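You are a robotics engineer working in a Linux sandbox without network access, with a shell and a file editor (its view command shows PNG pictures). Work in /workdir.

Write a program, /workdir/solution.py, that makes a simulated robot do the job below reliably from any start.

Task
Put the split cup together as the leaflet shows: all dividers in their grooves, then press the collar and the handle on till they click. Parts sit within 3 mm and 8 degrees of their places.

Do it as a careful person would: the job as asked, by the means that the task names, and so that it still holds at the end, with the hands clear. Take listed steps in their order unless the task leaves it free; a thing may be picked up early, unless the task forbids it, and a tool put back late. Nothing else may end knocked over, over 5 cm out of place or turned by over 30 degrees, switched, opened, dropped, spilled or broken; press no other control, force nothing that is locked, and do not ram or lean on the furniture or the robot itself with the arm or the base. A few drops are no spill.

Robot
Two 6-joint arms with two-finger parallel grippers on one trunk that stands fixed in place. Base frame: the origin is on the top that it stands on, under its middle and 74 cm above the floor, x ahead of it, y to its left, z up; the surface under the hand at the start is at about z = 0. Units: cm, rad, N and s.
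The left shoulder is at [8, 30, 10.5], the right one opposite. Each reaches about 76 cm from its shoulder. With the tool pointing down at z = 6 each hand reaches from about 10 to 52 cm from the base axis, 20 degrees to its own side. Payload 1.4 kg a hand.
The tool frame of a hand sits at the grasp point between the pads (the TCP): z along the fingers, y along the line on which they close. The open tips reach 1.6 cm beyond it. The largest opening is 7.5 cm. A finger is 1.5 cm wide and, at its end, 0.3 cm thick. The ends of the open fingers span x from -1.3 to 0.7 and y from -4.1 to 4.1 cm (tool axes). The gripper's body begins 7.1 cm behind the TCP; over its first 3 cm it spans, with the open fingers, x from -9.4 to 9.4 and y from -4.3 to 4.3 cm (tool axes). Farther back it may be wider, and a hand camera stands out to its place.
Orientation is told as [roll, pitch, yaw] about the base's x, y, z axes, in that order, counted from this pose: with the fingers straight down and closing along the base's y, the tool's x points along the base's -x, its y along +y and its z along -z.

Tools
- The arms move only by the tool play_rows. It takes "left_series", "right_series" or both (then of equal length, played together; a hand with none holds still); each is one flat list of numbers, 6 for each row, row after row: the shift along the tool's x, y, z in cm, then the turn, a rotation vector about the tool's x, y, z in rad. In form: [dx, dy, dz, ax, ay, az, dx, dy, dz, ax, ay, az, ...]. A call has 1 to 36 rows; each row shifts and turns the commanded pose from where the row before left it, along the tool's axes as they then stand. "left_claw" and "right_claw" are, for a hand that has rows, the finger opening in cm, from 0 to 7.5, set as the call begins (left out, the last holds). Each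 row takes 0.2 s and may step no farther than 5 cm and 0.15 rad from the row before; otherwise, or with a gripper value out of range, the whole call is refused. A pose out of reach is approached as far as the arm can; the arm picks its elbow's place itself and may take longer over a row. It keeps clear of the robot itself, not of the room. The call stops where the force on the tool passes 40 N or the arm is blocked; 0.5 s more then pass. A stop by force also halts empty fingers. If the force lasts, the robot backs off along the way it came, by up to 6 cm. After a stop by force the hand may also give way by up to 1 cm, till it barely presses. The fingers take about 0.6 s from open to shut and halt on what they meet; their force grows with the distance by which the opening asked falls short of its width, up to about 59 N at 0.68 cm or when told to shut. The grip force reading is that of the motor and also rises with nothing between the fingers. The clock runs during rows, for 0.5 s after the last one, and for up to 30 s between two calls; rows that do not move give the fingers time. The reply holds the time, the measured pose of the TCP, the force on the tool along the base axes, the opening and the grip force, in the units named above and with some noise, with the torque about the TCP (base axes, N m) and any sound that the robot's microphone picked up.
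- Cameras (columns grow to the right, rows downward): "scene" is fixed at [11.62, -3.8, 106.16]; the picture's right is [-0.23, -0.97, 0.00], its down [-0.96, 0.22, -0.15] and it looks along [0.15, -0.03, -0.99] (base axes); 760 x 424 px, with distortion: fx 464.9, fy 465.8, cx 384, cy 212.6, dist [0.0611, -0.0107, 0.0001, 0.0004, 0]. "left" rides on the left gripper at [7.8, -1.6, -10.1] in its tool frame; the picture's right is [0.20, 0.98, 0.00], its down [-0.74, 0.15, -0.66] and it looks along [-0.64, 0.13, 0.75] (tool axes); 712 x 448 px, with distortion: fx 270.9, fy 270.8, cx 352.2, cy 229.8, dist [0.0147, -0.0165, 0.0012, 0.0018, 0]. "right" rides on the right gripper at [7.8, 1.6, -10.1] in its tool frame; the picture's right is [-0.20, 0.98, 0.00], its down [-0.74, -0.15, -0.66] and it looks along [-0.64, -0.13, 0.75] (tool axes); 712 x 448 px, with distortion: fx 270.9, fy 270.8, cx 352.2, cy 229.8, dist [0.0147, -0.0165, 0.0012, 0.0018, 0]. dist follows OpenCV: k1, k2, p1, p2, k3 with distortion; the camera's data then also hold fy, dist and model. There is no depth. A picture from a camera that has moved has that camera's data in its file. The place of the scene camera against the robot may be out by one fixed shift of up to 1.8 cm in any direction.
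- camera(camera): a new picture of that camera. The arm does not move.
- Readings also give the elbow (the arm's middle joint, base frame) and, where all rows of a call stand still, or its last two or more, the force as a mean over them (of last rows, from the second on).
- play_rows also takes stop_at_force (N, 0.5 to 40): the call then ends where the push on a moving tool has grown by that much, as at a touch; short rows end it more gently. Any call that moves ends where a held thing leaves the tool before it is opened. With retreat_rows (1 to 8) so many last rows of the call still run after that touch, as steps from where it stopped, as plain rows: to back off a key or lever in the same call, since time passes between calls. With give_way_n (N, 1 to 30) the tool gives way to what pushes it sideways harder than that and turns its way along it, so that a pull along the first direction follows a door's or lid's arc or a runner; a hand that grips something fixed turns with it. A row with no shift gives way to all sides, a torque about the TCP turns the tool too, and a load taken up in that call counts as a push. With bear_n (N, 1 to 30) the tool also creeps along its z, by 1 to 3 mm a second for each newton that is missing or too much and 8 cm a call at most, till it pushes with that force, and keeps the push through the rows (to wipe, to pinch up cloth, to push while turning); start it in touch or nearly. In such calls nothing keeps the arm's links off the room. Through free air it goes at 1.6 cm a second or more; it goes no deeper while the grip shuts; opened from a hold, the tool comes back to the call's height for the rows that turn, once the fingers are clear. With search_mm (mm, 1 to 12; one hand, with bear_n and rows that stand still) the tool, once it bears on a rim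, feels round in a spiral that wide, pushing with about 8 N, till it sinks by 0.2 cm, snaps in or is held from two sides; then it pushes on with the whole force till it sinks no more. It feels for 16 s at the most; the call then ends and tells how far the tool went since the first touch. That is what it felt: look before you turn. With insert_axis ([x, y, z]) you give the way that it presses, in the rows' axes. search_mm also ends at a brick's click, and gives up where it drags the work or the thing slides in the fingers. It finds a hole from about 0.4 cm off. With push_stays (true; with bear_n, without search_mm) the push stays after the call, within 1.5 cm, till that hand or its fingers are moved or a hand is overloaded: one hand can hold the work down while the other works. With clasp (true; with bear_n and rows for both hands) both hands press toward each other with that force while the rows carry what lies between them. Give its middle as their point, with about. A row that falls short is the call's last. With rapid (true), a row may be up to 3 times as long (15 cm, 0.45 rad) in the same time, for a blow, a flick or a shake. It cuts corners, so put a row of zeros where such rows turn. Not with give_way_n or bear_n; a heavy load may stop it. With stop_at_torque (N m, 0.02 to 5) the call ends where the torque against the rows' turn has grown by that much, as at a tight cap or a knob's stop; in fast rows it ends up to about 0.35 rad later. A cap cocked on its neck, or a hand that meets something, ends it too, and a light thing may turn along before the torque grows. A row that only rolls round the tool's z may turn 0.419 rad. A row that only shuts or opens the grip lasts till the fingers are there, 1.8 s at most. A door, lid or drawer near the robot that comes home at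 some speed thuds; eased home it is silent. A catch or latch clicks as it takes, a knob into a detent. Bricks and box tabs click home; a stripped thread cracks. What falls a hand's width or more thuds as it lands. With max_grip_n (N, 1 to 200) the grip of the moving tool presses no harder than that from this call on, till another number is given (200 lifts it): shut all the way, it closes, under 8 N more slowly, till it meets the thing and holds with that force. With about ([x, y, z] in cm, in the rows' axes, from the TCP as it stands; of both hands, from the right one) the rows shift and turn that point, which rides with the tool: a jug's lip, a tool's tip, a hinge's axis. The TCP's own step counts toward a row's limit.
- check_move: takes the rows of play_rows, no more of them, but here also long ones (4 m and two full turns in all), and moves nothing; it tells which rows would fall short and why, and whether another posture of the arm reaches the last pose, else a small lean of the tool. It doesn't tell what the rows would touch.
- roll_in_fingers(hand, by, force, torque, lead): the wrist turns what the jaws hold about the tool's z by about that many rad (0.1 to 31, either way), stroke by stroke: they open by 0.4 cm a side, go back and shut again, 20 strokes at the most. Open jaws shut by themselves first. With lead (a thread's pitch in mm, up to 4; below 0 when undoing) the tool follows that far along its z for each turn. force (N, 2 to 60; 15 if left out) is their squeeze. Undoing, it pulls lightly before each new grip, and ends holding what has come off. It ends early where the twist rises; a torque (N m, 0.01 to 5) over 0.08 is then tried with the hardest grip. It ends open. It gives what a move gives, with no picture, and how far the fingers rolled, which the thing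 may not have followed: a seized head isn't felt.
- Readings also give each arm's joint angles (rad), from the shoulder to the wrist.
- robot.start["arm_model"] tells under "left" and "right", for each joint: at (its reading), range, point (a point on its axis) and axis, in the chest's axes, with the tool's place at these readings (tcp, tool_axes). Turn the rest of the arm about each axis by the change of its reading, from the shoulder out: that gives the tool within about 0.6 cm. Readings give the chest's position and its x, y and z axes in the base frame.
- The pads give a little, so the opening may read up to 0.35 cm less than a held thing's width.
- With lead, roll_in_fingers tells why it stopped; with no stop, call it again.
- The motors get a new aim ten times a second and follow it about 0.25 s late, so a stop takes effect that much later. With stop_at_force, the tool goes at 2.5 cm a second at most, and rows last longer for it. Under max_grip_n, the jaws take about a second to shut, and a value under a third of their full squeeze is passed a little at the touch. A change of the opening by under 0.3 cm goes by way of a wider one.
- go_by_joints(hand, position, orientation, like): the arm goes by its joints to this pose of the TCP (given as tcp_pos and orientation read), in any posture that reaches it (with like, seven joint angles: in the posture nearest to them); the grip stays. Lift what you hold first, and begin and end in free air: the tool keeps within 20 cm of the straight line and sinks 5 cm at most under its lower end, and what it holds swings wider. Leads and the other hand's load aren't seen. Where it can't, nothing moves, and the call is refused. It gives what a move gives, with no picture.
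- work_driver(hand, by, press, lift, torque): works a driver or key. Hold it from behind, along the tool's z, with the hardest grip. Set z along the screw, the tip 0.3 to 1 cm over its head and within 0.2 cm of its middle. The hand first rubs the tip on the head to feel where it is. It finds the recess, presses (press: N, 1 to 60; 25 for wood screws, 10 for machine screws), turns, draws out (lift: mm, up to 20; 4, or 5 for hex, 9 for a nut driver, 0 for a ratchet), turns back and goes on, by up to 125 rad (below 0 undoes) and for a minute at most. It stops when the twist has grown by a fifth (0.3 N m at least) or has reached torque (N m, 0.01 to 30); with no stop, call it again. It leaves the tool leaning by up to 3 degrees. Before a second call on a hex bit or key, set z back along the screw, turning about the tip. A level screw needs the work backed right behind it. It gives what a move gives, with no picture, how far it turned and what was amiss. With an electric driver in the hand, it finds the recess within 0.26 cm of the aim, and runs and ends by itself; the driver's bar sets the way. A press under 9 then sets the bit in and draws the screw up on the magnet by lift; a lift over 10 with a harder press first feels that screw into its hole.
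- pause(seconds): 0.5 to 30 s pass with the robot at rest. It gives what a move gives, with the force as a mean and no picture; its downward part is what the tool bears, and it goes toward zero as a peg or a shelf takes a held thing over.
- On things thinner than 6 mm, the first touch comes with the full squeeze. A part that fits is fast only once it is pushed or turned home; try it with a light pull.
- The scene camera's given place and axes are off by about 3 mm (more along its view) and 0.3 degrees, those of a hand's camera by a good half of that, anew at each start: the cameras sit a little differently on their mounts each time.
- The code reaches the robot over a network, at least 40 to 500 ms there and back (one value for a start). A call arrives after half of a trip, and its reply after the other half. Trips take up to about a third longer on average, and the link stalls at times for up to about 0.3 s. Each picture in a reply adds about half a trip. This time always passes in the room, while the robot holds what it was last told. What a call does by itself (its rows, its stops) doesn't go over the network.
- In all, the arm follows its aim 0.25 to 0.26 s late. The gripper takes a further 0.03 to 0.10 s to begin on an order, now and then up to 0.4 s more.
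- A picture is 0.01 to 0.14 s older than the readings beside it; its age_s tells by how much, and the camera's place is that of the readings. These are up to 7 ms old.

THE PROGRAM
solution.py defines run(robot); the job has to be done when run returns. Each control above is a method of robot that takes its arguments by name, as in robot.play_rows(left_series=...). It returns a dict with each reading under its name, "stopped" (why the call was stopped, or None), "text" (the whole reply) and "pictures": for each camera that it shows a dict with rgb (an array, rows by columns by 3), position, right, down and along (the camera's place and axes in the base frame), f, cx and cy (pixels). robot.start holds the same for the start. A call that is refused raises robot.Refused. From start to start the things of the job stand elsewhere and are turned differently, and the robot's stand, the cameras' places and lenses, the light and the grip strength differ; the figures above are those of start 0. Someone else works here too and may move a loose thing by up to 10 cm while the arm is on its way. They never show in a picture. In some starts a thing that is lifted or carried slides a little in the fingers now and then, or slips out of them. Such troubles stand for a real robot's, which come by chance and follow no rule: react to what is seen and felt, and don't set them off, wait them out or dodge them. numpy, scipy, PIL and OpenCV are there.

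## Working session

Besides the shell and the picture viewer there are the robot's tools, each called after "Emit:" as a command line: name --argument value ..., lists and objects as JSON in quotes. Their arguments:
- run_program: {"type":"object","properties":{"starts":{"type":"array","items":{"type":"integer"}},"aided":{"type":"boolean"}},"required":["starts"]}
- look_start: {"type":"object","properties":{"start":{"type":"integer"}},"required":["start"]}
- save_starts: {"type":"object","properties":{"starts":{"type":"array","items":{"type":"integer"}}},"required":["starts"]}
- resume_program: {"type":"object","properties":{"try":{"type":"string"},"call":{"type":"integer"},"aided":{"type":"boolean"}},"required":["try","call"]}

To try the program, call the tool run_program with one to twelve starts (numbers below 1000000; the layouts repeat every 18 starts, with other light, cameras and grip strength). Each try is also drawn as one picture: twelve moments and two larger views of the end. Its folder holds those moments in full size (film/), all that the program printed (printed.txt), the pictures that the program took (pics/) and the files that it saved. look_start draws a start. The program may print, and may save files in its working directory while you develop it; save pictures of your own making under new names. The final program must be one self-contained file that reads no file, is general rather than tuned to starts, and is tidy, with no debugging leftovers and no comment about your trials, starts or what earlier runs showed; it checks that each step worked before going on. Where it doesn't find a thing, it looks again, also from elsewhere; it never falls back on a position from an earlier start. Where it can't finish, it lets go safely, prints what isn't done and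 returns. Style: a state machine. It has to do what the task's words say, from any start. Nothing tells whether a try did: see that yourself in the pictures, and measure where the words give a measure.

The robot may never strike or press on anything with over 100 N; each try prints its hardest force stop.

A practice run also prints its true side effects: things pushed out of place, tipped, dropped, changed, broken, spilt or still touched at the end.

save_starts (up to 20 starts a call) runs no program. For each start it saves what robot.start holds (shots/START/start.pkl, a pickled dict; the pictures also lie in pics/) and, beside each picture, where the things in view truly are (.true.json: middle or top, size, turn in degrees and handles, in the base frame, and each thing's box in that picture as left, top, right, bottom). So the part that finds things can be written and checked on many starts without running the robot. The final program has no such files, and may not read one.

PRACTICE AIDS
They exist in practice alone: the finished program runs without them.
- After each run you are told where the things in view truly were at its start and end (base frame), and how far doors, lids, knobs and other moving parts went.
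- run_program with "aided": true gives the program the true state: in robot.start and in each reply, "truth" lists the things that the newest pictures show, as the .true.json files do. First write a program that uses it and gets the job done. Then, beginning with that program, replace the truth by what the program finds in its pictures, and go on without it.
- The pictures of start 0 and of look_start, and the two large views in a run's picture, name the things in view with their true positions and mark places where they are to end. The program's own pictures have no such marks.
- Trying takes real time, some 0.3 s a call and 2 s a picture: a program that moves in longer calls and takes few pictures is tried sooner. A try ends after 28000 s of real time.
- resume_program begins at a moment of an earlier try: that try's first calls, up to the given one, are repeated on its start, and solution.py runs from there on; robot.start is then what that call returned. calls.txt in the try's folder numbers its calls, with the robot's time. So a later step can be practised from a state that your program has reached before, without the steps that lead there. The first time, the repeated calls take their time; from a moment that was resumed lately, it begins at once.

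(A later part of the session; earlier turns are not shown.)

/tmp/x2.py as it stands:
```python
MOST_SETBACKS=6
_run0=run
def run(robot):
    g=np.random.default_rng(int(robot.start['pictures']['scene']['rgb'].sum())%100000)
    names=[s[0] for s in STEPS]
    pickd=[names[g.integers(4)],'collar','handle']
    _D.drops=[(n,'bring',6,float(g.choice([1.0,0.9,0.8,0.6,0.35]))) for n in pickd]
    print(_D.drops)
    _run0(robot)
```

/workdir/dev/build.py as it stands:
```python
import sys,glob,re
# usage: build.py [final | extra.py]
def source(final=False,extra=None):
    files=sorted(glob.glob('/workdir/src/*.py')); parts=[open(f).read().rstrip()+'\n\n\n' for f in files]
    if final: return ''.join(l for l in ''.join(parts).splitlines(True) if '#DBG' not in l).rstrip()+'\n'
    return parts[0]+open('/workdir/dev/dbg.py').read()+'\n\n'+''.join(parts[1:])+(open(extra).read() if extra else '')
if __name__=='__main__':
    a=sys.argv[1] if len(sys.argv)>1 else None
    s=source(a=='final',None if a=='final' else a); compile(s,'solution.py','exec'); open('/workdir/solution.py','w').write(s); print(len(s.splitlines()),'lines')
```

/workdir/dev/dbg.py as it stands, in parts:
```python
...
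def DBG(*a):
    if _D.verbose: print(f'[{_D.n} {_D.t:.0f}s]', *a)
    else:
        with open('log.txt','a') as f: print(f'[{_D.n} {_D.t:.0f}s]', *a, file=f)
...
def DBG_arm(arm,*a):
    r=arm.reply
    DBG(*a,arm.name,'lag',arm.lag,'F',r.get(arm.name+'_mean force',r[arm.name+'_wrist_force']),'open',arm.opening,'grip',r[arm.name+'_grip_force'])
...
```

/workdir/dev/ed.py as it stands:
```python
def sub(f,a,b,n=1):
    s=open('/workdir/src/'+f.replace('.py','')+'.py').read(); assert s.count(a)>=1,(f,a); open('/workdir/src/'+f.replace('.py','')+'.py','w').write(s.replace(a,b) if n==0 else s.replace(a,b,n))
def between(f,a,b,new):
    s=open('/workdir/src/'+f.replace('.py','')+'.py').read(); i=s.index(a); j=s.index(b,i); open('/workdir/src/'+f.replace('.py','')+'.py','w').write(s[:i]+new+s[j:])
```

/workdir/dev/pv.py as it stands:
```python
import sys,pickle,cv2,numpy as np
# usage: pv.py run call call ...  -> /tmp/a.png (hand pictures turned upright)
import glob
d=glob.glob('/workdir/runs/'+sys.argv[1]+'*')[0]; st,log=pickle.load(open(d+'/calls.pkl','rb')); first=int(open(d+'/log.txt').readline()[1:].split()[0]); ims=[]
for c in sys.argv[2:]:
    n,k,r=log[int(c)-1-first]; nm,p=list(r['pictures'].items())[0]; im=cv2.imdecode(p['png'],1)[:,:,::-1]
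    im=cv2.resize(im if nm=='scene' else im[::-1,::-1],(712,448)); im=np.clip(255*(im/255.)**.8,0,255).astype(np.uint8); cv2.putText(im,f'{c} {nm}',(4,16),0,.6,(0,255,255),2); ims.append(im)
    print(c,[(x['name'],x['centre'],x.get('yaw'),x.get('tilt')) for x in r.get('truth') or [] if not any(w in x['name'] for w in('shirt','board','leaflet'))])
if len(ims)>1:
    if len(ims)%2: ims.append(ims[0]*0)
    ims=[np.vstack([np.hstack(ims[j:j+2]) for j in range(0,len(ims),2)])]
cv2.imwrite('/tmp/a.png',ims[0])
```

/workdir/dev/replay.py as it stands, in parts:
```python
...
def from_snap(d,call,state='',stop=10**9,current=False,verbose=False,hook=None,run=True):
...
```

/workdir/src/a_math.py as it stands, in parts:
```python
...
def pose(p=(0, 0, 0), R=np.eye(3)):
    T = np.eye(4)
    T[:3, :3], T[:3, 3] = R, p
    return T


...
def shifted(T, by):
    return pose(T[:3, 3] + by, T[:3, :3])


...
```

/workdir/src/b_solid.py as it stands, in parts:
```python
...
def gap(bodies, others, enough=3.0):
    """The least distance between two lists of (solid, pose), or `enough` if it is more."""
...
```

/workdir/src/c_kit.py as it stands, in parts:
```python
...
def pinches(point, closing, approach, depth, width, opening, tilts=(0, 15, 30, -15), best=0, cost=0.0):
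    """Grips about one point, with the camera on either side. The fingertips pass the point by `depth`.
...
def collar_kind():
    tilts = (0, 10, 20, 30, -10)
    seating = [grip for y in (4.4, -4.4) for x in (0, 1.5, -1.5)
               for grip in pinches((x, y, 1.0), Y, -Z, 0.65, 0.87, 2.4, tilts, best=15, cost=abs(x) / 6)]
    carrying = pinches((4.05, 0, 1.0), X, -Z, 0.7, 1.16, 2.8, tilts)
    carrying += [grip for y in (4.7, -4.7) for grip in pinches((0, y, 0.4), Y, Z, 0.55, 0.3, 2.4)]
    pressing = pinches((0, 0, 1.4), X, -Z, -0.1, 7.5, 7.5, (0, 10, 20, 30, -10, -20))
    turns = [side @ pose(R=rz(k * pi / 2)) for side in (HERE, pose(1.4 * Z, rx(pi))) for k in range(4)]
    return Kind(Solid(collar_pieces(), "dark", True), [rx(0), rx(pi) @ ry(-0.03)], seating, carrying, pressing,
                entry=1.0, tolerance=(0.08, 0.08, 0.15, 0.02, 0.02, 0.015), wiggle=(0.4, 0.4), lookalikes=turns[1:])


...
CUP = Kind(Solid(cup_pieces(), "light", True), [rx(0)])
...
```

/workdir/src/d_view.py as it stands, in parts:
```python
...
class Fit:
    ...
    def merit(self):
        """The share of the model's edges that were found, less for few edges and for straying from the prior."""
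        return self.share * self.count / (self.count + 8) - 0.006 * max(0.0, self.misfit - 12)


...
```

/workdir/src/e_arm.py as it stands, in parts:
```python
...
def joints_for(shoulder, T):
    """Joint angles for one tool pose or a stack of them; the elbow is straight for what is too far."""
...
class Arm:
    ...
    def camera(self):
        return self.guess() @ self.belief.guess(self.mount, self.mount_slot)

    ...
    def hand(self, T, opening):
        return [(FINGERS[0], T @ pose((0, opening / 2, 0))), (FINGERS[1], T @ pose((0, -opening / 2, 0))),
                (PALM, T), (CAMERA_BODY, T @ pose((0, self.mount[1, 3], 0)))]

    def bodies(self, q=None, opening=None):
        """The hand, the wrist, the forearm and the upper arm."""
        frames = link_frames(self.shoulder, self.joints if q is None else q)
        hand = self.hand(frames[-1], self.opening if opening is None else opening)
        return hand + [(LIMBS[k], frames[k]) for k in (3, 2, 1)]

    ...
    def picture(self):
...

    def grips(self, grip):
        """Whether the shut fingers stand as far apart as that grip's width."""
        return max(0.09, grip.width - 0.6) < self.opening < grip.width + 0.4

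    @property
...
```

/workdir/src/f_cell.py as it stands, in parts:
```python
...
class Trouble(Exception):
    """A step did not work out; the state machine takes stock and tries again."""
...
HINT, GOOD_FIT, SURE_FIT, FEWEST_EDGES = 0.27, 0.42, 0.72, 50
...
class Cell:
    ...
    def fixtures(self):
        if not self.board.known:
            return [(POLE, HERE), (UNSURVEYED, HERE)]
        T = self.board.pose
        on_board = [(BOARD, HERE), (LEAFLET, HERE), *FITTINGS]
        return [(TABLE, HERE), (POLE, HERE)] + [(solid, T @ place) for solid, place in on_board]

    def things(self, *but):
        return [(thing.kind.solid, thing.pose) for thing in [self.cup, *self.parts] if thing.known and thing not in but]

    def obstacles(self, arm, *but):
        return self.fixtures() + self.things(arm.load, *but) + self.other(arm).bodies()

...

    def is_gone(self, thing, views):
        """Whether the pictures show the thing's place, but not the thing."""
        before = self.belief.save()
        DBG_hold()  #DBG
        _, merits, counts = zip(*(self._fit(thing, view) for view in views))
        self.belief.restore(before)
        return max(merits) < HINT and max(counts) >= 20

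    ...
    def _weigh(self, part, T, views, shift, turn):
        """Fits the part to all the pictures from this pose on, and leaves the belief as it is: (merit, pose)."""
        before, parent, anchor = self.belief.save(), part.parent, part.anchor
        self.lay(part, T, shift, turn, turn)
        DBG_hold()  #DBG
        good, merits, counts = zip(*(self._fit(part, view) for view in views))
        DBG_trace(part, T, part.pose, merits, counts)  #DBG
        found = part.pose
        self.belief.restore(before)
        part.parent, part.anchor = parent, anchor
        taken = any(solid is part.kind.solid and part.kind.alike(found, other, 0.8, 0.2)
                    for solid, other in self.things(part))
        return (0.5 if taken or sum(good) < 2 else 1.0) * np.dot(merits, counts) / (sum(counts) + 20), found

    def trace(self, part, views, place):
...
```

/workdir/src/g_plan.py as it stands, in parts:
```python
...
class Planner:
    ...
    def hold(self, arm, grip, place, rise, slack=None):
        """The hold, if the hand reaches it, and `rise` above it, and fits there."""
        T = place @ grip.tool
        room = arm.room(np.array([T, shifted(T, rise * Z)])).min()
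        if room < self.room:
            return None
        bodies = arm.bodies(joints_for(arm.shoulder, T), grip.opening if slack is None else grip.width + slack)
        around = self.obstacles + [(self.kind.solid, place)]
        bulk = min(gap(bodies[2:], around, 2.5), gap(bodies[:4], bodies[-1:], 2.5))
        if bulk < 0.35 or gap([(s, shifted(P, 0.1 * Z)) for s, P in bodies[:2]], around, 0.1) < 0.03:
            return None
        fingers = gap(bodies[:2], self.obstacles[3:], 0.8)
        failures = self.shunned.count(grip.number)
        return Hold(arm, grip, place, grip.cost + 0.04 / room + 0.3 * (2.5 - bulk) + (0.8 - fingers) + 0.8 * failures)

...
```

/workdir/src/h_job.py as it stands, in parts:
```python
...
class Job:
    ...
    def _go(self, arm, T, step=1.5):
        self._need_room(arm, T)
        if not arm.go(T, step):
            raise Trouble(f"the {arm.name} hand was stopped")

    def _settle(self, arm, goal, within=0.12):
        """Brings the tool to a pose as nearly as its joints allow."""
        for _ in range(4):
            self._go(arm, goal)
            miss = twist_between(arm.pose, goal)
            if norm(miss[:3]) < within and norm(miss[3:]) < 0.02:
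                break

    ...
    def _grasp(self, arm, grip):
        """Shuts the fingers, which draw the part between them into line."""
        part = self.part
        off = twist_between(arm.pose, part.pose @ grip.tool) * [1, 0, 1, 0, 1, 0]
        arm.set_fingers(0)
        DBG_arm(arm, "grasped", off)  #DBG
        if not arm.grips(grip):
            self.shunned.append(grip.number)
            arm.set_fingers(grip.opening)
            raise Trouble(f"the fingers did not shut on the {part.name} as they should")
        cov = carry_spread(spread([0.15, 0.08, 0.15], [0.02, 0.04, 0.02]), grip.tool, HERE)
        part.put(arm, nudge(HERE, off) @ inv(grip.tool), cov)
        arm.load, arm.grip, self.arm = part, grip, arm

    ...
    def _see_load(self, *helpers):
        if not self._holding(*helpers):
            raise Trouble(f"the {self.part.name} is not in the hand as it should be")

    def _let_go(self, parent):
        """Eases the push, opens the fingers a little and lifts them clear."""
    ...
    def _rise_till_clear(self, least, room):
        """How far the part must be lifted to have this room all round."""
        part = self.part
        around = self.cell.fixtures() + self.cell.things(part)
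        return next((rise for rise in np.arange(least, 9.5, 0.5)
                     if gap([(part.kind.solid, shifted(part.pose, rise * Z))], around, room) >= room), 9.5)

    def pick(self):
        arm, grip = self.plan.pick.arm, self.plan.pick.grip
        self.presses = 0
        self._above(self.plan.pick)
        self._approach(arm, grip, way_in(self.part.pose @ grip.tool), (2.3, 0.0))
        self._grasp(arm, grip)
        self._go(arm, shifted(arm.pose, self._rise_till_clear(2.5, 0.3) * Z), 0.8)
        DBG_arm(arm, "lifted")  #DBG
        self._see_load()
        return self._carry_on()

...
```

```bash
cd /workdir/dev; awk '/INJECTED DROP collar/{f=1} f' ../runs/022_start55/log.txt | grep -av "   [lks]:\|   also\|r:cup" | cut -c1-230 | head -90
```

```text
[289 424s] INJECTED DROP collar bring chest axes: [[1.0, 0.0, 0.0], [0.0, 1.0, 0.0], [0.0, 0.0, 1.0]]
[289 424s] !! right test drop []
[289 424s] TROUBLE the right arm was stopped on its way 
[289 424s] STATE recover collar
[290 425s] STATE lost collar
[291 427s] STATE find collar
[297 437s]    search kept:collar 0.48 (array([ 34.56, -20.05,   2.57]), -163, array([-0.03,  0.  , -1.  ]))
[297 437s]    search kept:collar 0.43 (array([ 33.41, -18.61,   2.57]), -73, array([-0.03,  0.  , -1.  ]))
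[297 437s]    trace 0.50 [ 34.6 -19.8   2.1] up [-0.1  -0.05 -0.99] yaw -164 [0.57 0.46] (263, 226)
[297 437s]    trace 0.44 [ 33.3 -18.6   2.7] up [-0.12  0.1  -0.99] yaw -72 [0.49 0.42] (387, 353)
[297 437s]    trace 0.37 [ 32.7 -19.2   4.2] up [ 0.11  0.11 -0.99] yaw -74 [0.46 0.31] (389, 443)
[297 437s]    trace 0.45 [ 34.2 -20.3   3.6] up [ 0.01 -0.02 -1.  ] yaw -163 [0.51 0.39] (471, 427)
[297 437s]    trace 0.38 [ 33.7 -19.7   5.1] up [ 0.28 -0.25 -0.93] yaw -174 [0.39 0.38] (415, 353)
[297 437s]    trace 0.36 [ 32.4 -19.1   4.5] up [ 0.04 -0.24  0.97] yaw -89 [0.33 0.41] (377, 377)
[297 437s]    trace 0.34 [ 33.9 -19.9   3.7] up [ 0.11 -0.03 -0.99] yaw 179 [0.35 0.34] (448, 432)
[297 437s]    trace 0.40 [ 33.7 -20.1   4.6] up [ 0.28  0.08 -0.96] yaw -167 [0.4  0.42] (469, 333)
[297 437s]    trace 0.38 [ 32.5 -19.4   4.4] up [ 0.01  0.31 -0.95] yaw -73 [0.42 0.35] (465, 448)
[297 437s]    trace 0.38 [ 32.5 -18.7   3.6] up [ 0.21 -0.02  0.98] yaw -73 [0.45 0.33] (398, 379)
[297 437s]    trace 0.40 [ 34.  -20.1   3.6] up [0.16 0.24 0.96] yaw -164 [0.46 0.35] (386, 372)
[297 437s]    trace 0.42 [ 32.2 -19.1   4.8] up [-0.04  0.36 -0.93] yaw -73 [0.4  0.48] (396, 326)
[297 437s]    trace 0.50 [ 34.7 -19.8   2. ] up [-0.1  -0.03 -0.99] yaw -164 [0.52 0.52] (213, 233)
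[297 437s]    trace 0.45 [ 33.3 -18.6   2.7] up [-0.09  0.07 -0.99] yaw -72 [0.47 0.45] (363, 385)
[297 437s]    trace 0.47 [ 34.3 -20.3   3.4] up [ 0.01 -0.01 -1.  ] yaw -163 [0.46 0.49] (425, 472)
[297 437s]    trace 0.42 [ 32.3 -19.1   4.8] up [-0.04  0.35 -0.93] yaw -73 [0.48 0.38] (327, 401)
[297 437s]    trace 0.40 [ 33.7 -21.4   2.1] up [ 0.02 -0.01 -1.  ] yaw 108 [0.49 0.34] (261, 200)
[297 437s]    trace 0.51 [ 32.2 -20.5   1.7] up [ 0.07  0.03 -1.  ] yaw 16 [0.6  0.46] (221, 211)
[297 437s]    trace 0.50 [ 33.4 -18.7   2. ] up [ 0.07 -0.03 -1.  ] yaw -73 [0.59 0.46] (206, 222)
[297 437s]    trace 0.41 [ 34.2 -19.9   2.4] up [-0.09  0.07  0.99] yaw -163 [0.47 0.38] (335, 294)
[297 437s]    trace 0.40 [ 32.9 -18.7   2.3] up [0.06 0.12 0.99] yaw -74 [0.5  0.33] (327, 337)
[297 437s]    trace 0.40 [ 32.  -20.9   2. ] up [ 0.08 -0.04  1.  ] yaw 16 [0.39 0.44] (322, 317)
[297 437s]    trace 0.35 [ 33.6 -21.3   2.4] up [-0.04 -0.1   0.99] yaw 106 [0.46 0.26] (338, 336)
[297 437s] traced 0.5064757802637704 False [ 32.23 -20.49   1.7 ] up [ 0.07  0.03 -1.  ] yaw 16.437037654358672 [([33.7, -20.3, 2.5], -165.0, 178)]
[297 437s] [('collar', array([ 32.06, -20.53,   1.65])), ('handle', array([42.51, 10.11,  2.56]))]
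[297 437s] checked h=0.00 [12.53  2.95 -5.26] [-108.6 -141.2   -4.5] sd [0.04 0.04 0.07] [0.7 0.6 0.3] inhand 
[297 437s] STATE make_plan collar
[297 437s] last resort
[297 437s] PLAN right w0.3 at[ 1.1  4.7 -0.8] z[ 0.2  0.  -1. ] x[-0.9 -0.3 -0.2] room0.35 c0.2 | seat left w0.87 at[ 0.1 -4.4  2.1] z[ 0.  -0.2 -1. ] x[-0.   1.  -0.2] room0.16 c1.0 | meet [42. -5. 19.] | spot None
[297 437s] STATE pick collar
[299 461s]    r:collar               merit 0.59 n 213 mis 1 [ 0.28 -0.25  0.04] [-0.2  1.3  0.9] rank1 0.54 
[304 466s]    r:collar               merit 0.56 n 212 mis 2 [ 0.01 -0.   -0.09] [0.1 0.  0.2]  
[308 472s] grasped [-0.1  -0.    0.01  0.   -0.   -0.  ] right lag [ 0.09 -0.1  -0.03] F [-1.85, -0.34, 1.97] open 0.73 grip 58.8
[309 474s] TROUBLE the fingers did not shut on the collar as they should 
[309 474s] STATE recover collar
[312 475s] STATE make_plan collar
[312 475s] last resort
[312 475s] PLAN right w0.3 at[ 0.5  4.7 -0.8] z[ 0.4  0.1 -0.9] x[-0.9 -0.3 -0.4] room0.40 c0.1 | seat left w0.87 at[-0.2 -4.4  2.2] z[ 0.  -0.3 -0.9] x[-0.   0.9 -0.3] room0.22 c0.9 | meet [43. -5. 19.] | spot None
[312 475s] STATE pick collar
[314 482s]    r:collar               merit 0.59 n 239 mis 4 [ 0.12  0.21 -0.26] [0.2 0.2 1.1] rank1 0.55 
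[317 485s]    r:collar               merit 0.58 n 251 mis 5 [ 0.    0.04 -0.15] [-0.1 -0.1 -0.6]  
[322 492s] grasped [-0.09 -0.   -0.14  0.   -0.    0.  ] right lag [ 0.   -0.11  0.09] F [0.51, -0.65, 1.26] open 0.75 grip 59.5
[323 494s] TROUBLE the fingers did not shut on the collar as they should 
[323 494s] STATE recover collar
[326 495s] STATE make_plan collar
[326 495s] PLAN right w0.3 at[-0.5  4.7 -0.9] z[ 0.5  0.1 -0.8] x[-0.8 -0.2 -0.6] room0.44 c0.6 | seat left w0.87 at[-1.9 -4.4  2.2] z[ 0.  -0.5 -0.9] x[-0.   0.9 -0.5] room0.28 c1.1 | meet [45. -5. 19.] | spot None
[326 495s] STATE pick collar
[328 499s]    r:collar               merit 0.57 n 246 mis 4 [ 0.08  0.28 -0.03] [-0.2 -0.2  0.5]  
[333 504s]    r:collar               merit 0.60 n 264 mis 8 [ 0.08 -0.22 -0.09] [ 0.1 -0.4 -0.1]  
[336 509s] grasped [-0.01  0.   -0.04 -0.    0.    0.  ] right lag [-0.   -0.05  0.03] F [0.05, -0.42, 1.67] open 0.73 grip 59.2
[337 511s] TROUBLE the fingers did not shut on the collar as they should 
[337 511s] STATE recover collar
[340 512s] STATE make_plan collar
[340 512s] PLAN right w0.3 at[ 0.2  4.7 -0.6] z[ 0.1 -0.  -1. ] x[-1.  -0.3 -0.1] room0.32 c1.9 | seat left w0.87 at[-1.7 -4.4  2.2] z[ 0.  -0.3 -0.9] x[-0.   0.9 -0.3] room0.23 c1.0 | meet [43. -6. 19.] | spot None
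[340 512s] STATE pick collar
[342 517s]    r:collar               merit 0.54 n 304 mis 3 [-0.49 -0.   -0.26] [ 0.5 -0.  -0.4] rank1 0.50 
[345 520s]    r:collar               merit 0.55 n 273 mis 2 [ 0.04 -0.02 -0.01] [ 0.2 -0.4 -0. ]  
[350 527s] grasped [ 0.1  -0.   -0.05  0.   -0.    0.  ] right lag [ 0.07 -0.13 -0.02] F [1.61, 0.12, 1.15] open 0.74 grip 59.0
[351 528s] TROUBLE the fingers did not shut on the collar as they should 
[351 528s] STATE recover collar
[354 530s] STATE make_plan collar
[354 530s] PLAN right w0.3 at[ 0.6 -4.7 -0.7] z[-0.2 -0.1 -1. ] x[-0.9 -0.3  0.2] room0.25 c1.7 | seat left w0.87 at[-0.4  4.4  2.2] z[ 0.  -0.5 -0.9] x[-0.   0.9 -0.5] room0.21 c1.1 | meet [28.  1. 27.] | spot None
[354 530s] STATE pick collar
[356 535s]    r:collar               merit 0.65 n 247 mis 1 [-0.16  0.3  -0.06] [-0.7 -1.2 -0.2] rank1 0.61 
[361 540s]    r:collar               merit 0.72 n 187 mis 1 [-0.04 -0.03 -0.06] [ 0.1 -0.2 -0. ]  
[364 545s] grasped [-0.    0.   -0.06  0.   -0.    0.  ] right lag [0.08 0.06 0.12] F [1.44, 0.69, 0.66] open 0.74 grip 58.4
[365 547s] TROUBLE the fingers did not shut on the collar as they should 
[365 547s] STATE recover collar
[368 548s] STATE make_plan collar
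[368 548s] PLAN right w0.3 at[-0.1  4.7 -0.8] z[ 0.3  0.1 -1. ] x[-0.9 -0.3 -0.3] room0.37 c2.0 | seat left w0.87 at[-1.4 -4.4  2.1] z[ 0.  -0.2 -1. ] x[-0.   1.  -0.2] room0.18 c1.1 | meet [44. -5. 19.] | spot None
[368 548s] STATE pick collar
[370 554s]    r:collar               merit 0.56 n 342 mis 2 [ 0.06  0.01 -0.07] [ 0.7 -0.   0. ]  
[373 557s]    r:collar               merit 0.60 n 278 mis 2 [ 0.07 -0.06  0.06] [0.1 0.2 0. ]  
[375 560s] grasped [-0.09  0.   -0.03  0.   -0.01  0.  ] right lag [ 0.15 -0.02  0.1 ] F [1.83, -0.14, 1.7] open 0.77 grip 58.9
[376 562s] TROUBLE the fingers did not shut on the collar as they should 
[376 562s] STATE give_up collar
[376 562s] STATE finish collar
[377 565s] STATE report collar
```

```bash
cd /workdir/dev; grep -n "camera" ../runs/022_start54/calls.txt | awk -F'[: ]' '$1>=325 && $1<=352 {printf "%s ", $1}'; echo; sed -n '/^\[328 499s\] STATE pick/,/^\[350 /p' ../runs/022_start54/log.txt | cut -c1-200; cat ../runs/0{15,16,19,20,21,22}_*/log.txt | awk '/PLAN/{for(i=1;i<=NF;i++) if($i ~ /^w[0-9]/){ if(!n++) w1=$i; else w2=$i}; n=0; k=0} /grasped/{w=(k++==0)?w1:w2; for(i=1;i<=NF;i++) if($i=="open") print w,$(i+1)}' | sort | awk '{a[$1]=a[$1]" "$2} END{for(k in a) print k":"a[k]}' | python3 -c "
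import sys,numpy as np
for l in sys.stdin:
    k,v=l.split(':'); v=np.sort(np.array(v.split(),float)); print(k,len(v),v[:4],np.median(v),v[-8:])"
```

```text
326 328 331 334 338 341 342 343 344 349 350 
[328 499s] STATE pick collar
[331 539s]    r:cup                  merit 0.61 n 331 mis 0 [-0.03 -0.1  -0.02] [-0.1 -0.1  0.1]  
[331 539s]    r:collar               merit 0.69 n 324 mis 0 [-0.04 -0.02 -0.03] [-0.   0.   0.1]  
[334 542s]    r:cup                  merit 0.59 n 316 mis 0 [0.05 0.06 0.01] [ 0.  -0.  -0.1]  
[334 542s]    r:collar               merit 0.67 n 300 mis 0 [-0.01 -0.01  0.  ] [-0.1  0.1 -0.1]  
[336 551s] grasped [ 0.07 -0.   -0.06 -0.    0.01  0.  ] right lag [ 0.16 -0.03 -0.02] F [1.11, -0.19, -0.25] open 0.97 grip 58.9
[337 552s] lifted right lag [-0.1   0.06  0.42] F [-1.3, -0.2, -3.4] open 0.97 grip 58.1
[338 552s]    r:cup                  merit 0.21 n 265 mis 2 [0.08 0.16 0.11] [0.4 0.  0.1]  REJ
[338 552s]    r:collar               merit 0.63 n 301 mis 3 [ 0.    0.07 -0.03] [ 0.6 -0.6  1.4]  
[338 552s] STATE bring collar
[340 560s] helper [24.19 -0.76 22.16] [ 0.53 -0.49 -0.69] 26.900245130020394
[342 560s]    r:cup                  merit 0.15 n 335 mis 6 [-0.58  0.51  0.46] [1.1 1.  0. ]  REJ
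[342 560s]    l:cup                  merit 0.26 n 302 mis 2 [-0.4   0.5  -0.07] [0.3 0.3 0.6]  REJ
[342 560s]    r:collar               merit 0.66 n 300 mis 1 [-0. -0.  0.] [-0.  -0.2  0.1]  
[342 560s]    l:collar               merit 0.64 n 368 mis 1 [ 0.11  0.07 -0.06] [ 0.  -0.5  0.1]  
[344 560s]    trace 0.62 [28.7 -6.5 11.2] up [ 0.02 -0.01  1.  ] yaw -89 [0.67 0.62] (295, 370)
[344 560s]    trace 0.43 [28.7 -9.2 11.2] up [-0.02  0.01  1.  ] yaw 91 [0.41 0.46] (299, 376)
[344 560s]    trace 0.37 [30.  -7.7 11.2] up [0.01 0.02 1.  ] yaw -179 [0.46 0.32] (327, 372)
[344 560s] LOOKALIKE collar 0.62 [0.15 0.21 0.19 0.15 0.16 0.15 0.16]
[344 560s] arrived h=2.60 [ 0.09  0.04 -0.06] [-0.5 -1.   0.2] sd [0.18 0.19 0.17] [0.5 0.3 0.4] inhand [-0.05 -0.04 -0.04  0.03  1.16 -1.5 ]
[350 571s]    r:cup                  merit 0.19 n 339 mis 6 [-0.35  0.55  0.32] [ 0.9  0.6 -0. ]  REJ
w6.4 6 [0.   0.64 6.24 6.26] 6.25 [0.   0.64 6.24 6.26 6.26 6.27]
w5.52 1 [5.41] 5.41 [5.41]
w1.6 36 [1.45 1.47 1.48 1.48] 1.505 [1.52 1.52 1.52 1.52 1.52 1.53 1.53 1.54]
w3.12 3 [3.04 3.07 3.09] 3.07 [3.04 3.07 3.09]
w1.16 5 [1.05 1.05 1.06 1.06] 1.06 [1.05 1.05 1.06 1.06 1.1 ]
w1.35 30 [1.28 1.28 1.29 1.29] 1.3050000000000002 [1.32 1.32 1.32 1.32 1.32 1.33 1.33 1.33]
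w0.28 143 [0.17 0.17 0.17 0.18] 0.2 [0.23 0.23 0.23 0.23 0.23 0.23 0.24 0.25]
w0.3 7 [0.19 0.73 0.73 0.74] 0.74 [0.19 0.73 0.73 0.74 0.74 0.75 0.77]
w4.96 10 [4.88 4.88 4.88 4.89] 4.9 [4.88 4.89 4.9  4.9  4.9  4.92 4.92 4.93]
w0.87 42 [0.71 0.72 0.72 0.73] 0.75 [0.77 0.77 0.78 0.78 0.79 0.79 0.79 0.97]
```

```bash
cd /workdir/dev; python3 pv.py 022_start54 334 338 342 350 | cut -c1-600
```

```text
334 [('tall divider', [30.3, -7.9, 7.6], -90.0, 0), ('tall divider', [28.6, -8.0, 7.6], -90.0, 0), ('short divider', [27.0, -8.0, 6.7], -90.0, 0), ('short divider', [32.0, -7.9, 6.7], -90.0, 0), ('spout collar', [30.1, -8.3, 9.7], -91.0, 16), ('cup handle', [46.1, -6.6, 2.6], 158.0, 90), ('split cup', [29.5, -9.0, 5.3], -90.0, 0)]
338 [('tall divider', [30.4, -8.1, 10.1], -89.0, 1), ('tall divider', [28.7, -8.1, 10.2], -89.0, 0), ('short divider', [27.0, -8.1, 9.3], -89.0, 1), ('short divider', [32.1, -8.0, 9.3], -89.0, 1), ('spout collar', [30.0, -8.4, 12.3], -89.0, 15), ('cup handle', [46.1, -6.6, 2.6], 158.0, 90), ('split cup', [29.6, -9.1, 7.8], -89.0, 1)]
342 [('tall divider', [30.2, -6.8, 9.2], -92.0, 16), ('tall divider', [28.6, -6.8, 9.0], -91.0, 16), ('short divider', [27.1, -7.0, 7.9], -92.0, 15), ('short divider', [32.0, -6.9, 8.6], -92.0, 16), ('spout collar', [29.6, -6.7, 11.3], -90.0, 1), ('cup handle', [46.1, -6.6, 2.6], 158.0, 90), ('split cup', [29.8, -8.3, 7.1], -92.0, 16)]
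350 [('tall divider', [30.4, -6.9, 9.0], -92.0, 14), ('tall divider', [28.8, -6.9, 8.8], -92.0, 14), ('short divider', [27.2, -7.1, 7.8], -92.0, 13), ('short divider', [32.2, -7.1, 8.3], -92.0, 14), ('spout collar', [29.8, -6.9, 11.1], -90.0, 2), ('cup handle', [46.1, -6.6, 2.6], 158.0, 90), ('split cup', [29.9, -8.4, 6.9], -92.0, 14)]
```

View /tmp/a.png

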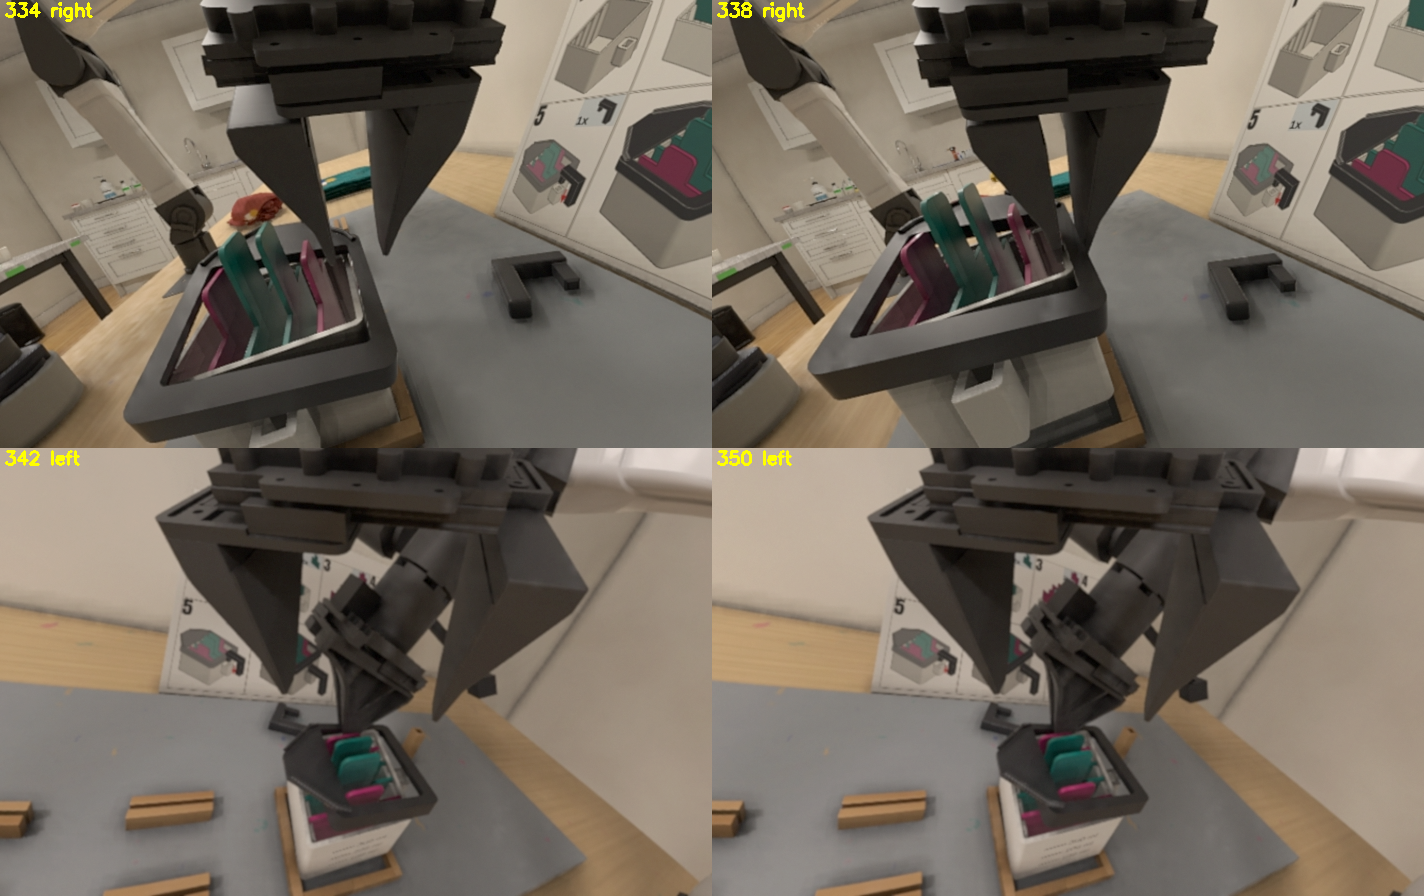

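```bash
cd /workdir/dev; cat > /tmp/t1.py <<'E'
import sys; sys.path.insert(0,'/workdir/dev')
from replay import *
import time
def hook(G):
    old=G['Cell'].watch
    def watch(self,arm,target,wishes,distance,**o):
        r=old(self,arm,target,wishes,distance,**o); print('watch',arm.name,target,wishes,r,arm.camera().pose[:3,3]); return r
    G['Cell'].watch=watch
G,job=from_snap('/workdir/runs/022_start55',291,'find',stop=298,current=True,hook=hook)
E
python3 /tmp/t1.py 2>&1 | cut -c1-250| tail -20; sed -n 290,300p ../runs/022_start55/calls.txt;  python3 pv.py 022_start55 293 297 299 304 | cut -c1-100
```

```text
watch right [ 31.68 -13.68   3.8 ] [array([ 0.16,  0.52, -0.8 ])] True [ 27.61 -24.81  22.66]
watch right [ 31.68 -13.68   3.8 ] [array([ 0.55, -0.07, -0.8 ])] True [ 24.64 -19.24  23.86]
watch right [ 31.68 -13.68   3.8 ] [array([ 0.17,  0.11, -0.8 ])] True [ 24.57 -19.08  23.92]
watch left [ 31.68 -13.68   3.8 ] [array([ 0.52, -0.18, -0.8 ])] False [21.37 31.52 31.51]
watch left [ 31.68 -13.68   3.8 ] [array([-0.09, -0.54, -0.8 ])] False [21.37 31.52 31.51]
watch left [ 31.68 -13.68   3.8 ] [array([ 0.1 , -0.17, -0.8 ])] False [21.37 31.52 31.51]
replay: diverged at 297: play_rows ['right_series', 'right_claw'] vs camera ['camera']
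290 425.2 s play_rows
291 426.6 s play_rows
292 429.8 s play_rows
293 429.8 s camera
294 432.3 s play_rows
295 432.4 s camera
296 434.2 s play_rows
297 436.6 s play_rows
298 461.4 s play_rows
299 461.5 s camera
300 463.4 s play_rows
293 [('tall divider', [30.4, -8.1, 7.6], -90.0, 0), ('tall divider', [28.6, -8.1, 7.6], -90.0, 0), (Traceback (most recent call last):
  File "/workdir/dev/pv.py", line 6, in <module>
    n,k,r=log[int(c)-1-first]; nm,p=list(r['pictures'].items())[0]; im=cv2.imdecode(p['png'],1)[:,:,::-1]
                                    ~~~~~~~~~~~~~~~~~~~~~~~~~~~^^^
IndexError: list index out of range
```

```bash
cd /workdir/dev; cat > /tmp/e6.py <<'E'
import sys; sys.path.insert(0,'/workdir/dev')
from ed import *
sub('f_cell','''        return (0.5 if taken or sum(good) < 2 else 1.0) * np.dot(merits, counts) / (sum(counts) + 20), found
''','''        rests = -0.35 < gap([(part.kind.solid, found)], self.things(part) + self.fixtures(), 1.0) < 0.5
        weight = 0.5 if taken or sum(good) < 2 else 1.0 if rests else 0.85
        return weight * np.dot(merits, counts) / (sum(counts) + 20), found
''')
sub('f_cell','''    def is_gone(self, thing, views):
        """Whether the pictures show the thing's place, but not the thing."""''','''    def is_gone(self, thing, views, merit=HINT):
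        """Whether the pictures show the thing's place, but none of them shows the thing with this merit."""''')
sub('f_cell','return max(merits) < HINT and','return max(merits) < merit and')
sub('c_kit','''    carrying += [grip for y in (4.7, -4.7) for grip in pinches((0, y, 0.4), Y, Z, 0.55, 0.3, 2.4)]
''','''    for side in (1, -1):
        carrying += pinches((0, 4.7 * side, 0.4), Y, Z, 0.35, 0.3, 2.4)
        carrying += pinches((0, 4.42 * side, 0.7), Y, Z, 0.65, 0.87, 2.4, cost=0.5)
''')
sub('g_plan','''        fingers = gap(bodies[:2], self.obstacles[3:], 0.8)
''','''        shutting = arm.hand(T, grip.width)[:2] + arm.hand(T, (grip.width + opening) / 2)[:2]
        if slack is None and gap(shutting, self.obstacles[3:], 0.1) < 0.03:
            return None
        fingers = gap(bodies[:2], self.obstacles[3:], 0.8)
''')
sub('g_plan','''        bodies = arm.bodies(joints_for(arm.shoulder, T), grip.opening if slack is None else grip.width + slack)
''','''        bodies = arm.bodies(joints_for(arm.shoulder, T), grip.opening if slack is None else grip.width + slack)
''')
sub('g_plan','(grip.width + opening) / 2','(grip.width + grip.opening) / 2')
sub('g_plan','''"""The hold, if the hand reaches it, and `rise` above it, and fits there."""''','''"""The hold, if the hand reaches it, and `rise` above it, and fits there.

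        The fingers either come open and must shut on the part alone, or come shut and open by `slack`.
        """''')
sub('e_arm','''    def grips(self, grip):
        """Whether the shut fingers stand as far apart as that grip's width."""
        return max(0.09, grip.width - 0.6) < self.opening < grip.width + 0.4
''','''    def grips(self, grip, spare=0.4):
        """Whether the shut fingers stand as far apart as that grip's width, or by up to `spare` more."""
        return max(0.09, grip.width - 0.6) < self.opening < grip.width + spare
''')
sub('h_job','if not arm.grips(grip):','if not arm.grips(grip, 0.08):')
sub('h_job','''        self._grasp(arm, grip)
        self._go(arm, shifted(arm.pose, self._rise_till_clear(2.5, 0.3) * Z), 0.8)
        DBG_arm(arm, "lifted")  #DBG
        self._see_load()
''','''        self._grasp(arm, grip)
        self._lift()
        DBG_arm(arm, "lifted")  #DBG
        self._see_load()
''')
sub('h_job','''    def pick(self):
''','''    def _lift(self):
        """Lifts the part clear; if the cup comes along, both are put back."""
        cell, part, arm, start = self.cell, self.part, self.arm, self.arm.pose
        at_cup = gap([(part.kind.solid, part.pose)], [(CUP.solid, cell.cup.pose)], 1.0) < 1.0
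        self._go(arm, shifted(start, self._rise_till_clear(2.5, 0.3) * Z), 0.8)
        if at_cup and cell.is_gone(cell.cup, [arm.picture()], (HINT + GOOD_FIT) / 2):
            self.shunned.append(arm.grip.number)
            self._settle(arm, shifted(start, 1.2 * Z))
            self._settle(arm, start)
            self._let_go(cell.board)
            raise Trouble(f"the cup came along with the {part.name}")

    def pick(self):
''')
E
python3 /tmp/e6.py; cat > /tmp/t1.py <<'E'
import sys; sys.path.insert(0,'/workdir/dev')
from replay import *
G,job=from_snap('/workdir/runs/022_start55',291,'find',stop=298,current=True,verbose=True)
G,job=from_snap('/workdir/runs/022_start54',328,'make_plan',stop=340,current=True,verbose=True)
G,job=from_snap('/workdir/runs/022_start54',328,'pick',stop=340,current=True,verbose=True)
E
python3 /tmp/t1.py 2>&1 | grep -v "  trace\|  [lrk]:" | cut -c1-250| tail -30; sed -n '/INJECTED DROP second tall/,/STATE accept/p' ../runs/022_start57/log.txt | grep -av "   [lks]:\|   trace\|   also" | cut -c1-230 | head -50
```

```text
[291 0s] STATE find collar
[297 437s]    search kept:collar 0.48 (array([ 34.56, -20.05,   2.57]), -163, array([-0.03,  0.  , -1.  ]))
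[297 437s]    search kept:collar 0.43 (array([ 33.42, -18.6 ,   2.57]), -73, array([-0.03,  0.  , -1.  ]))
[297 437s] traced 0.49988679623984666 True [ 34.54 -20.08   2.55] up [-0.05 -0.03 -1.  ] yaw -163.2173606789439 [([33.7, -20.3, 2.5], -165.0, 178)]
replay: diverged at 297: play_rows ['right_series', 'right_claw'] vs camera ['camera']
[328 0s] STATE make_plan collar
[328 0s] PLAN right w0.87 at[ 1.7 -4.4  2.2] z[-0.2  0.5 -0.8] x[-0.1 -0.8 -0.5] room0.34 c0.9 | seat right w0.87 at[ 1.7 -4.4  2.2] z[-0.   0.3 -0.9] x[ 0.  -0.9 -0.3] room0.35 c0.9 | meet None | spot None
[328 0s] STATE pick collar
replay: diverged at 333: camera ['camera'] vs play_rows ['right_series']
[328 0s] STATE pick collar
[336 551s] grasped [ 0.07 -0.   -0.06 -0.    0.01  0.  ] right lag [ 0.16 -0.03 -0.02] F [1.11, -0.19, -0.25] open 0.97 grip 58.9
[337 552s] TROUBLE the fingers did not shut on the collar as they should 
pick: the fingers did not shut on the collar as they should
[337 552s] STATE recover collar
replay: diverged at 337: camera ['camera'] vs camera ['camera']
[83 180s] INJECTED DROP second tall divider bring chest axes: [[1.0, 0.0, 0.0], [0.0, 1.0, 0.0], [0.0, 0.0, 1.0]]
[83 180s] !! left test drop []
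[83 180s] TROUBLE the left arm was stopped on its way 
[83 180s] STATE recover second tall divider
[84 181s] STATE lost second tall divider
[85 183s] STATE find second tall divider
[94 210s]    r:cup                  merit 0.81 n 300 mis 0 [ 0.01 -0.05  0.09] [ 0.1  0.1 -0.1]  
[96 214s]    r:cup                  merit 0.86 n 254 mis 0 [ 0.    0.03 -0.08] [ 0.  -0.  -0.2]  
[96 214s]    search kept:second tall divider 0.00 None
[96 214s]    search kept:second tall divider 0.00 None
[96 214s]    search kept:second tall divider 0.00 None
[96 214s] traced 0.7191261617893153 False [36.82  1.46  5.44] up [-0.92  0.39  0.  ] yaw -3.6380925388863217 [([30.4, 2.0, 7.6], -90.0, 0), ([35.6, 1.7, 5.5], 176.0, 90)]
[96 214s] [('collar', array([ 26.05, -22.64,   2.61])), ('handle', array([48.77,  4.38,  2.56]))]
[96 214s] checked h=0.00 [-4.98  7.33  3.24] [21.1 87.8 14.8] sd [0.07 0.03 0.04] [0.3 0.6 0.3] inhand 
[96 214s] STATE make_plan second tall divider
[96 214s] last resort
[96 214s] PLAN left w6.4 at[-3.1  1.1  3.2] z[ 0. -0. -1.] x[-1.   0.1 -0. ] room0.16 c1.2 | seat right w0.28 at[0.3 0.  9.9] z[-0.   0.5 -0.9] x[ 0.  -0.9 -0.5] room0.27 c0.6 | meet [27. 11. 14.] | spot None
[96 214s] STATE pick second tall divider
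[105 248s] grasped [ 0.01  0.    0.   -0.   -0.   -0.  ] left lag [-0.08  0.08 -0.05] F [-1.38, 1.02, -0.48] open 0.0 grip 43.7
[106 250s] TROUBLE the fingers did not shut on the second tall divider as they should 
[106 250s] STATE recover second tall divider
[109 252s] STATE make_plan second tall divider
[109 252s] last resort
[109 252s] PLAN left w6.4 at[-3.6  1.   3.2] z[ 0.1 -0.  -1. ] x[-1.   0.1 -0.1] room0.20 c1.0 | seat right w0.28 at[0.3 0.  9.9] z[-0.   0.6 -0.8] x[ 0.  -0.8 -0.6] room0.28 c0.7 | meet [36.  9. 14.] | spot None
[109 252s] STATE pick second tall divider
[111 258s] TROUBLE the second tall divider is no longer where it was 
[111 258s] STATE recover second tall divider
[113 258s] STATE find second tall divider
[121 279s]    r:cup                  merit 0.84 n 395 mis 1 [-0.08 -0.42 -0.21] [-0.5 -0.3  0.6]  
[123 285s]    r:cup                  merit 0.82 n 408 mis 0 [ 0.08 -0.13 -0.08] [-0.2 -0.1  0.1]  
[124 287s]    search kept:second tall divider 0.00 None
[124 287s]    search kept:second tall divider 0.00 None
[124 287s]    search kept:second tall divider 0.30 (array([36.41,  2.3 ,  7.2 ]), 89, array([0., 0., 1.]))
[124 287s] traced 0.7965056372216343 False [36.57  4.43  5.6 ] up [ 0.93 -0.36  0.01] yaw 174.61164758191043 [([30.3, 2.0, 7.6], -90.0, 0), ([35.4, 4.5, 5.5], 176.0, 90)]
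[124 287s] [('collar', array([ 26.04, -22.57,   2.6 ])), ('handle', array([48.69,  4.5 ,  2.56]))]
[124 287s] checked h=0.00 [ 7.87 -7.19  3.34] [-19.6 -87.4  13.5] sd [0.09 0.03 0.05] [0.2 0.7 0.2] inhand 
[124 287s] STATE make_plan second tall divider
[124 287s] last resort
[124 287s] PLAN left w0.28 at[4.9 0.  1.3] z[ 0.3 -0.5 -0.8] x[ 0.2  0.9 -0.5] room0.36 c0.2 | seat right w0.28 at[-0.3  0.   9.9] z[-0.   0.5 -0.9] x[ 0.  -0.9 -0.5] room0.27 c0.6 | meet [46.  4. 13.] | spot None
[124 287s] STATE pick second tall divider
[134 323s] grasped [ 0.01  0.   -0.03 -0.    0.    0.  ] left lag [-0.07  0.08 -0.01] F [0.54, -0.95, 0.52] open 0.19 grip 56.4
[135 325s] lifted left lag [ 0.08 -0.12  0.44] F [-1.2, 0.1, -1.5] open 0.19 grip 57.3
[136 325s] STATE hand_over second tall divider
[141 336s]    r:cup                  merit 0.85 n 249 mis 0 [-0.08 -0.2   0.1 ] [-0.1 -0.   0.1]  
[141 336s]    r:second tall divider  merit 0.74 n 92 mis 1 [-0.01  0.02  0.03] [-0.3  0.3  0. ]  
[146 341s]    r:cup                  merit 0.80 n 224 mis 0 [0.02 0.03 0.02] [-0.  -0.1 -0.1]  
[146 341s]    r:second tall divider  merit 0.72 n 96 mis 1 [ 0.04 -0.02  0.01] [-0.2  0.1 -0. ]  
[150 346s]    r:cup                  merit 0.85 n 196 mis 0 [-0.02  0.    0.03] [-0.  0.  0.]  
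[150 346s]    r:second tall divider  merit 0.69 n 98 mis 1 [ 0.05  0.   -0.01] [-0.1 -0.  -0.1]  
[155 355s] grasped [ 0.05 -0.   -0.15  0.    0.   -0.  ] right lag [ 0.06 -0.02  0.08] F [-1.48, 0.19, -0.4] open 0.19 grip 56.9
```

```bash
cd /workdir/dev; sed -e "s/'collar','handle'\]/'collar','collar','collar','handle']/; s/MOST_SETBACKS=6/MOST_SETBACKS=8/" /tmp/x2.py > /tmp/x3.py; cat /tmp/x3.py; python3 build.py /tmp/x3.py
```

```text
MOST_SETBACKS=8
_run0=run
def run(robot):
    g=np.random.default_rng(int(robot.start['pictures']['scene']['rgb'].sum())%100000)
    names=[s[0] for s in STEPS]
    pickd=[names[g.integers(4)],'collar','collar','collar','handle']
    _D.drops=[(n,'bring',6,float(g.choice([1.0,0.9,0.8,0.6,0.35]))) for n in pickd]
    print(_D.drops)
    _run0(robot)
2481 lines
```

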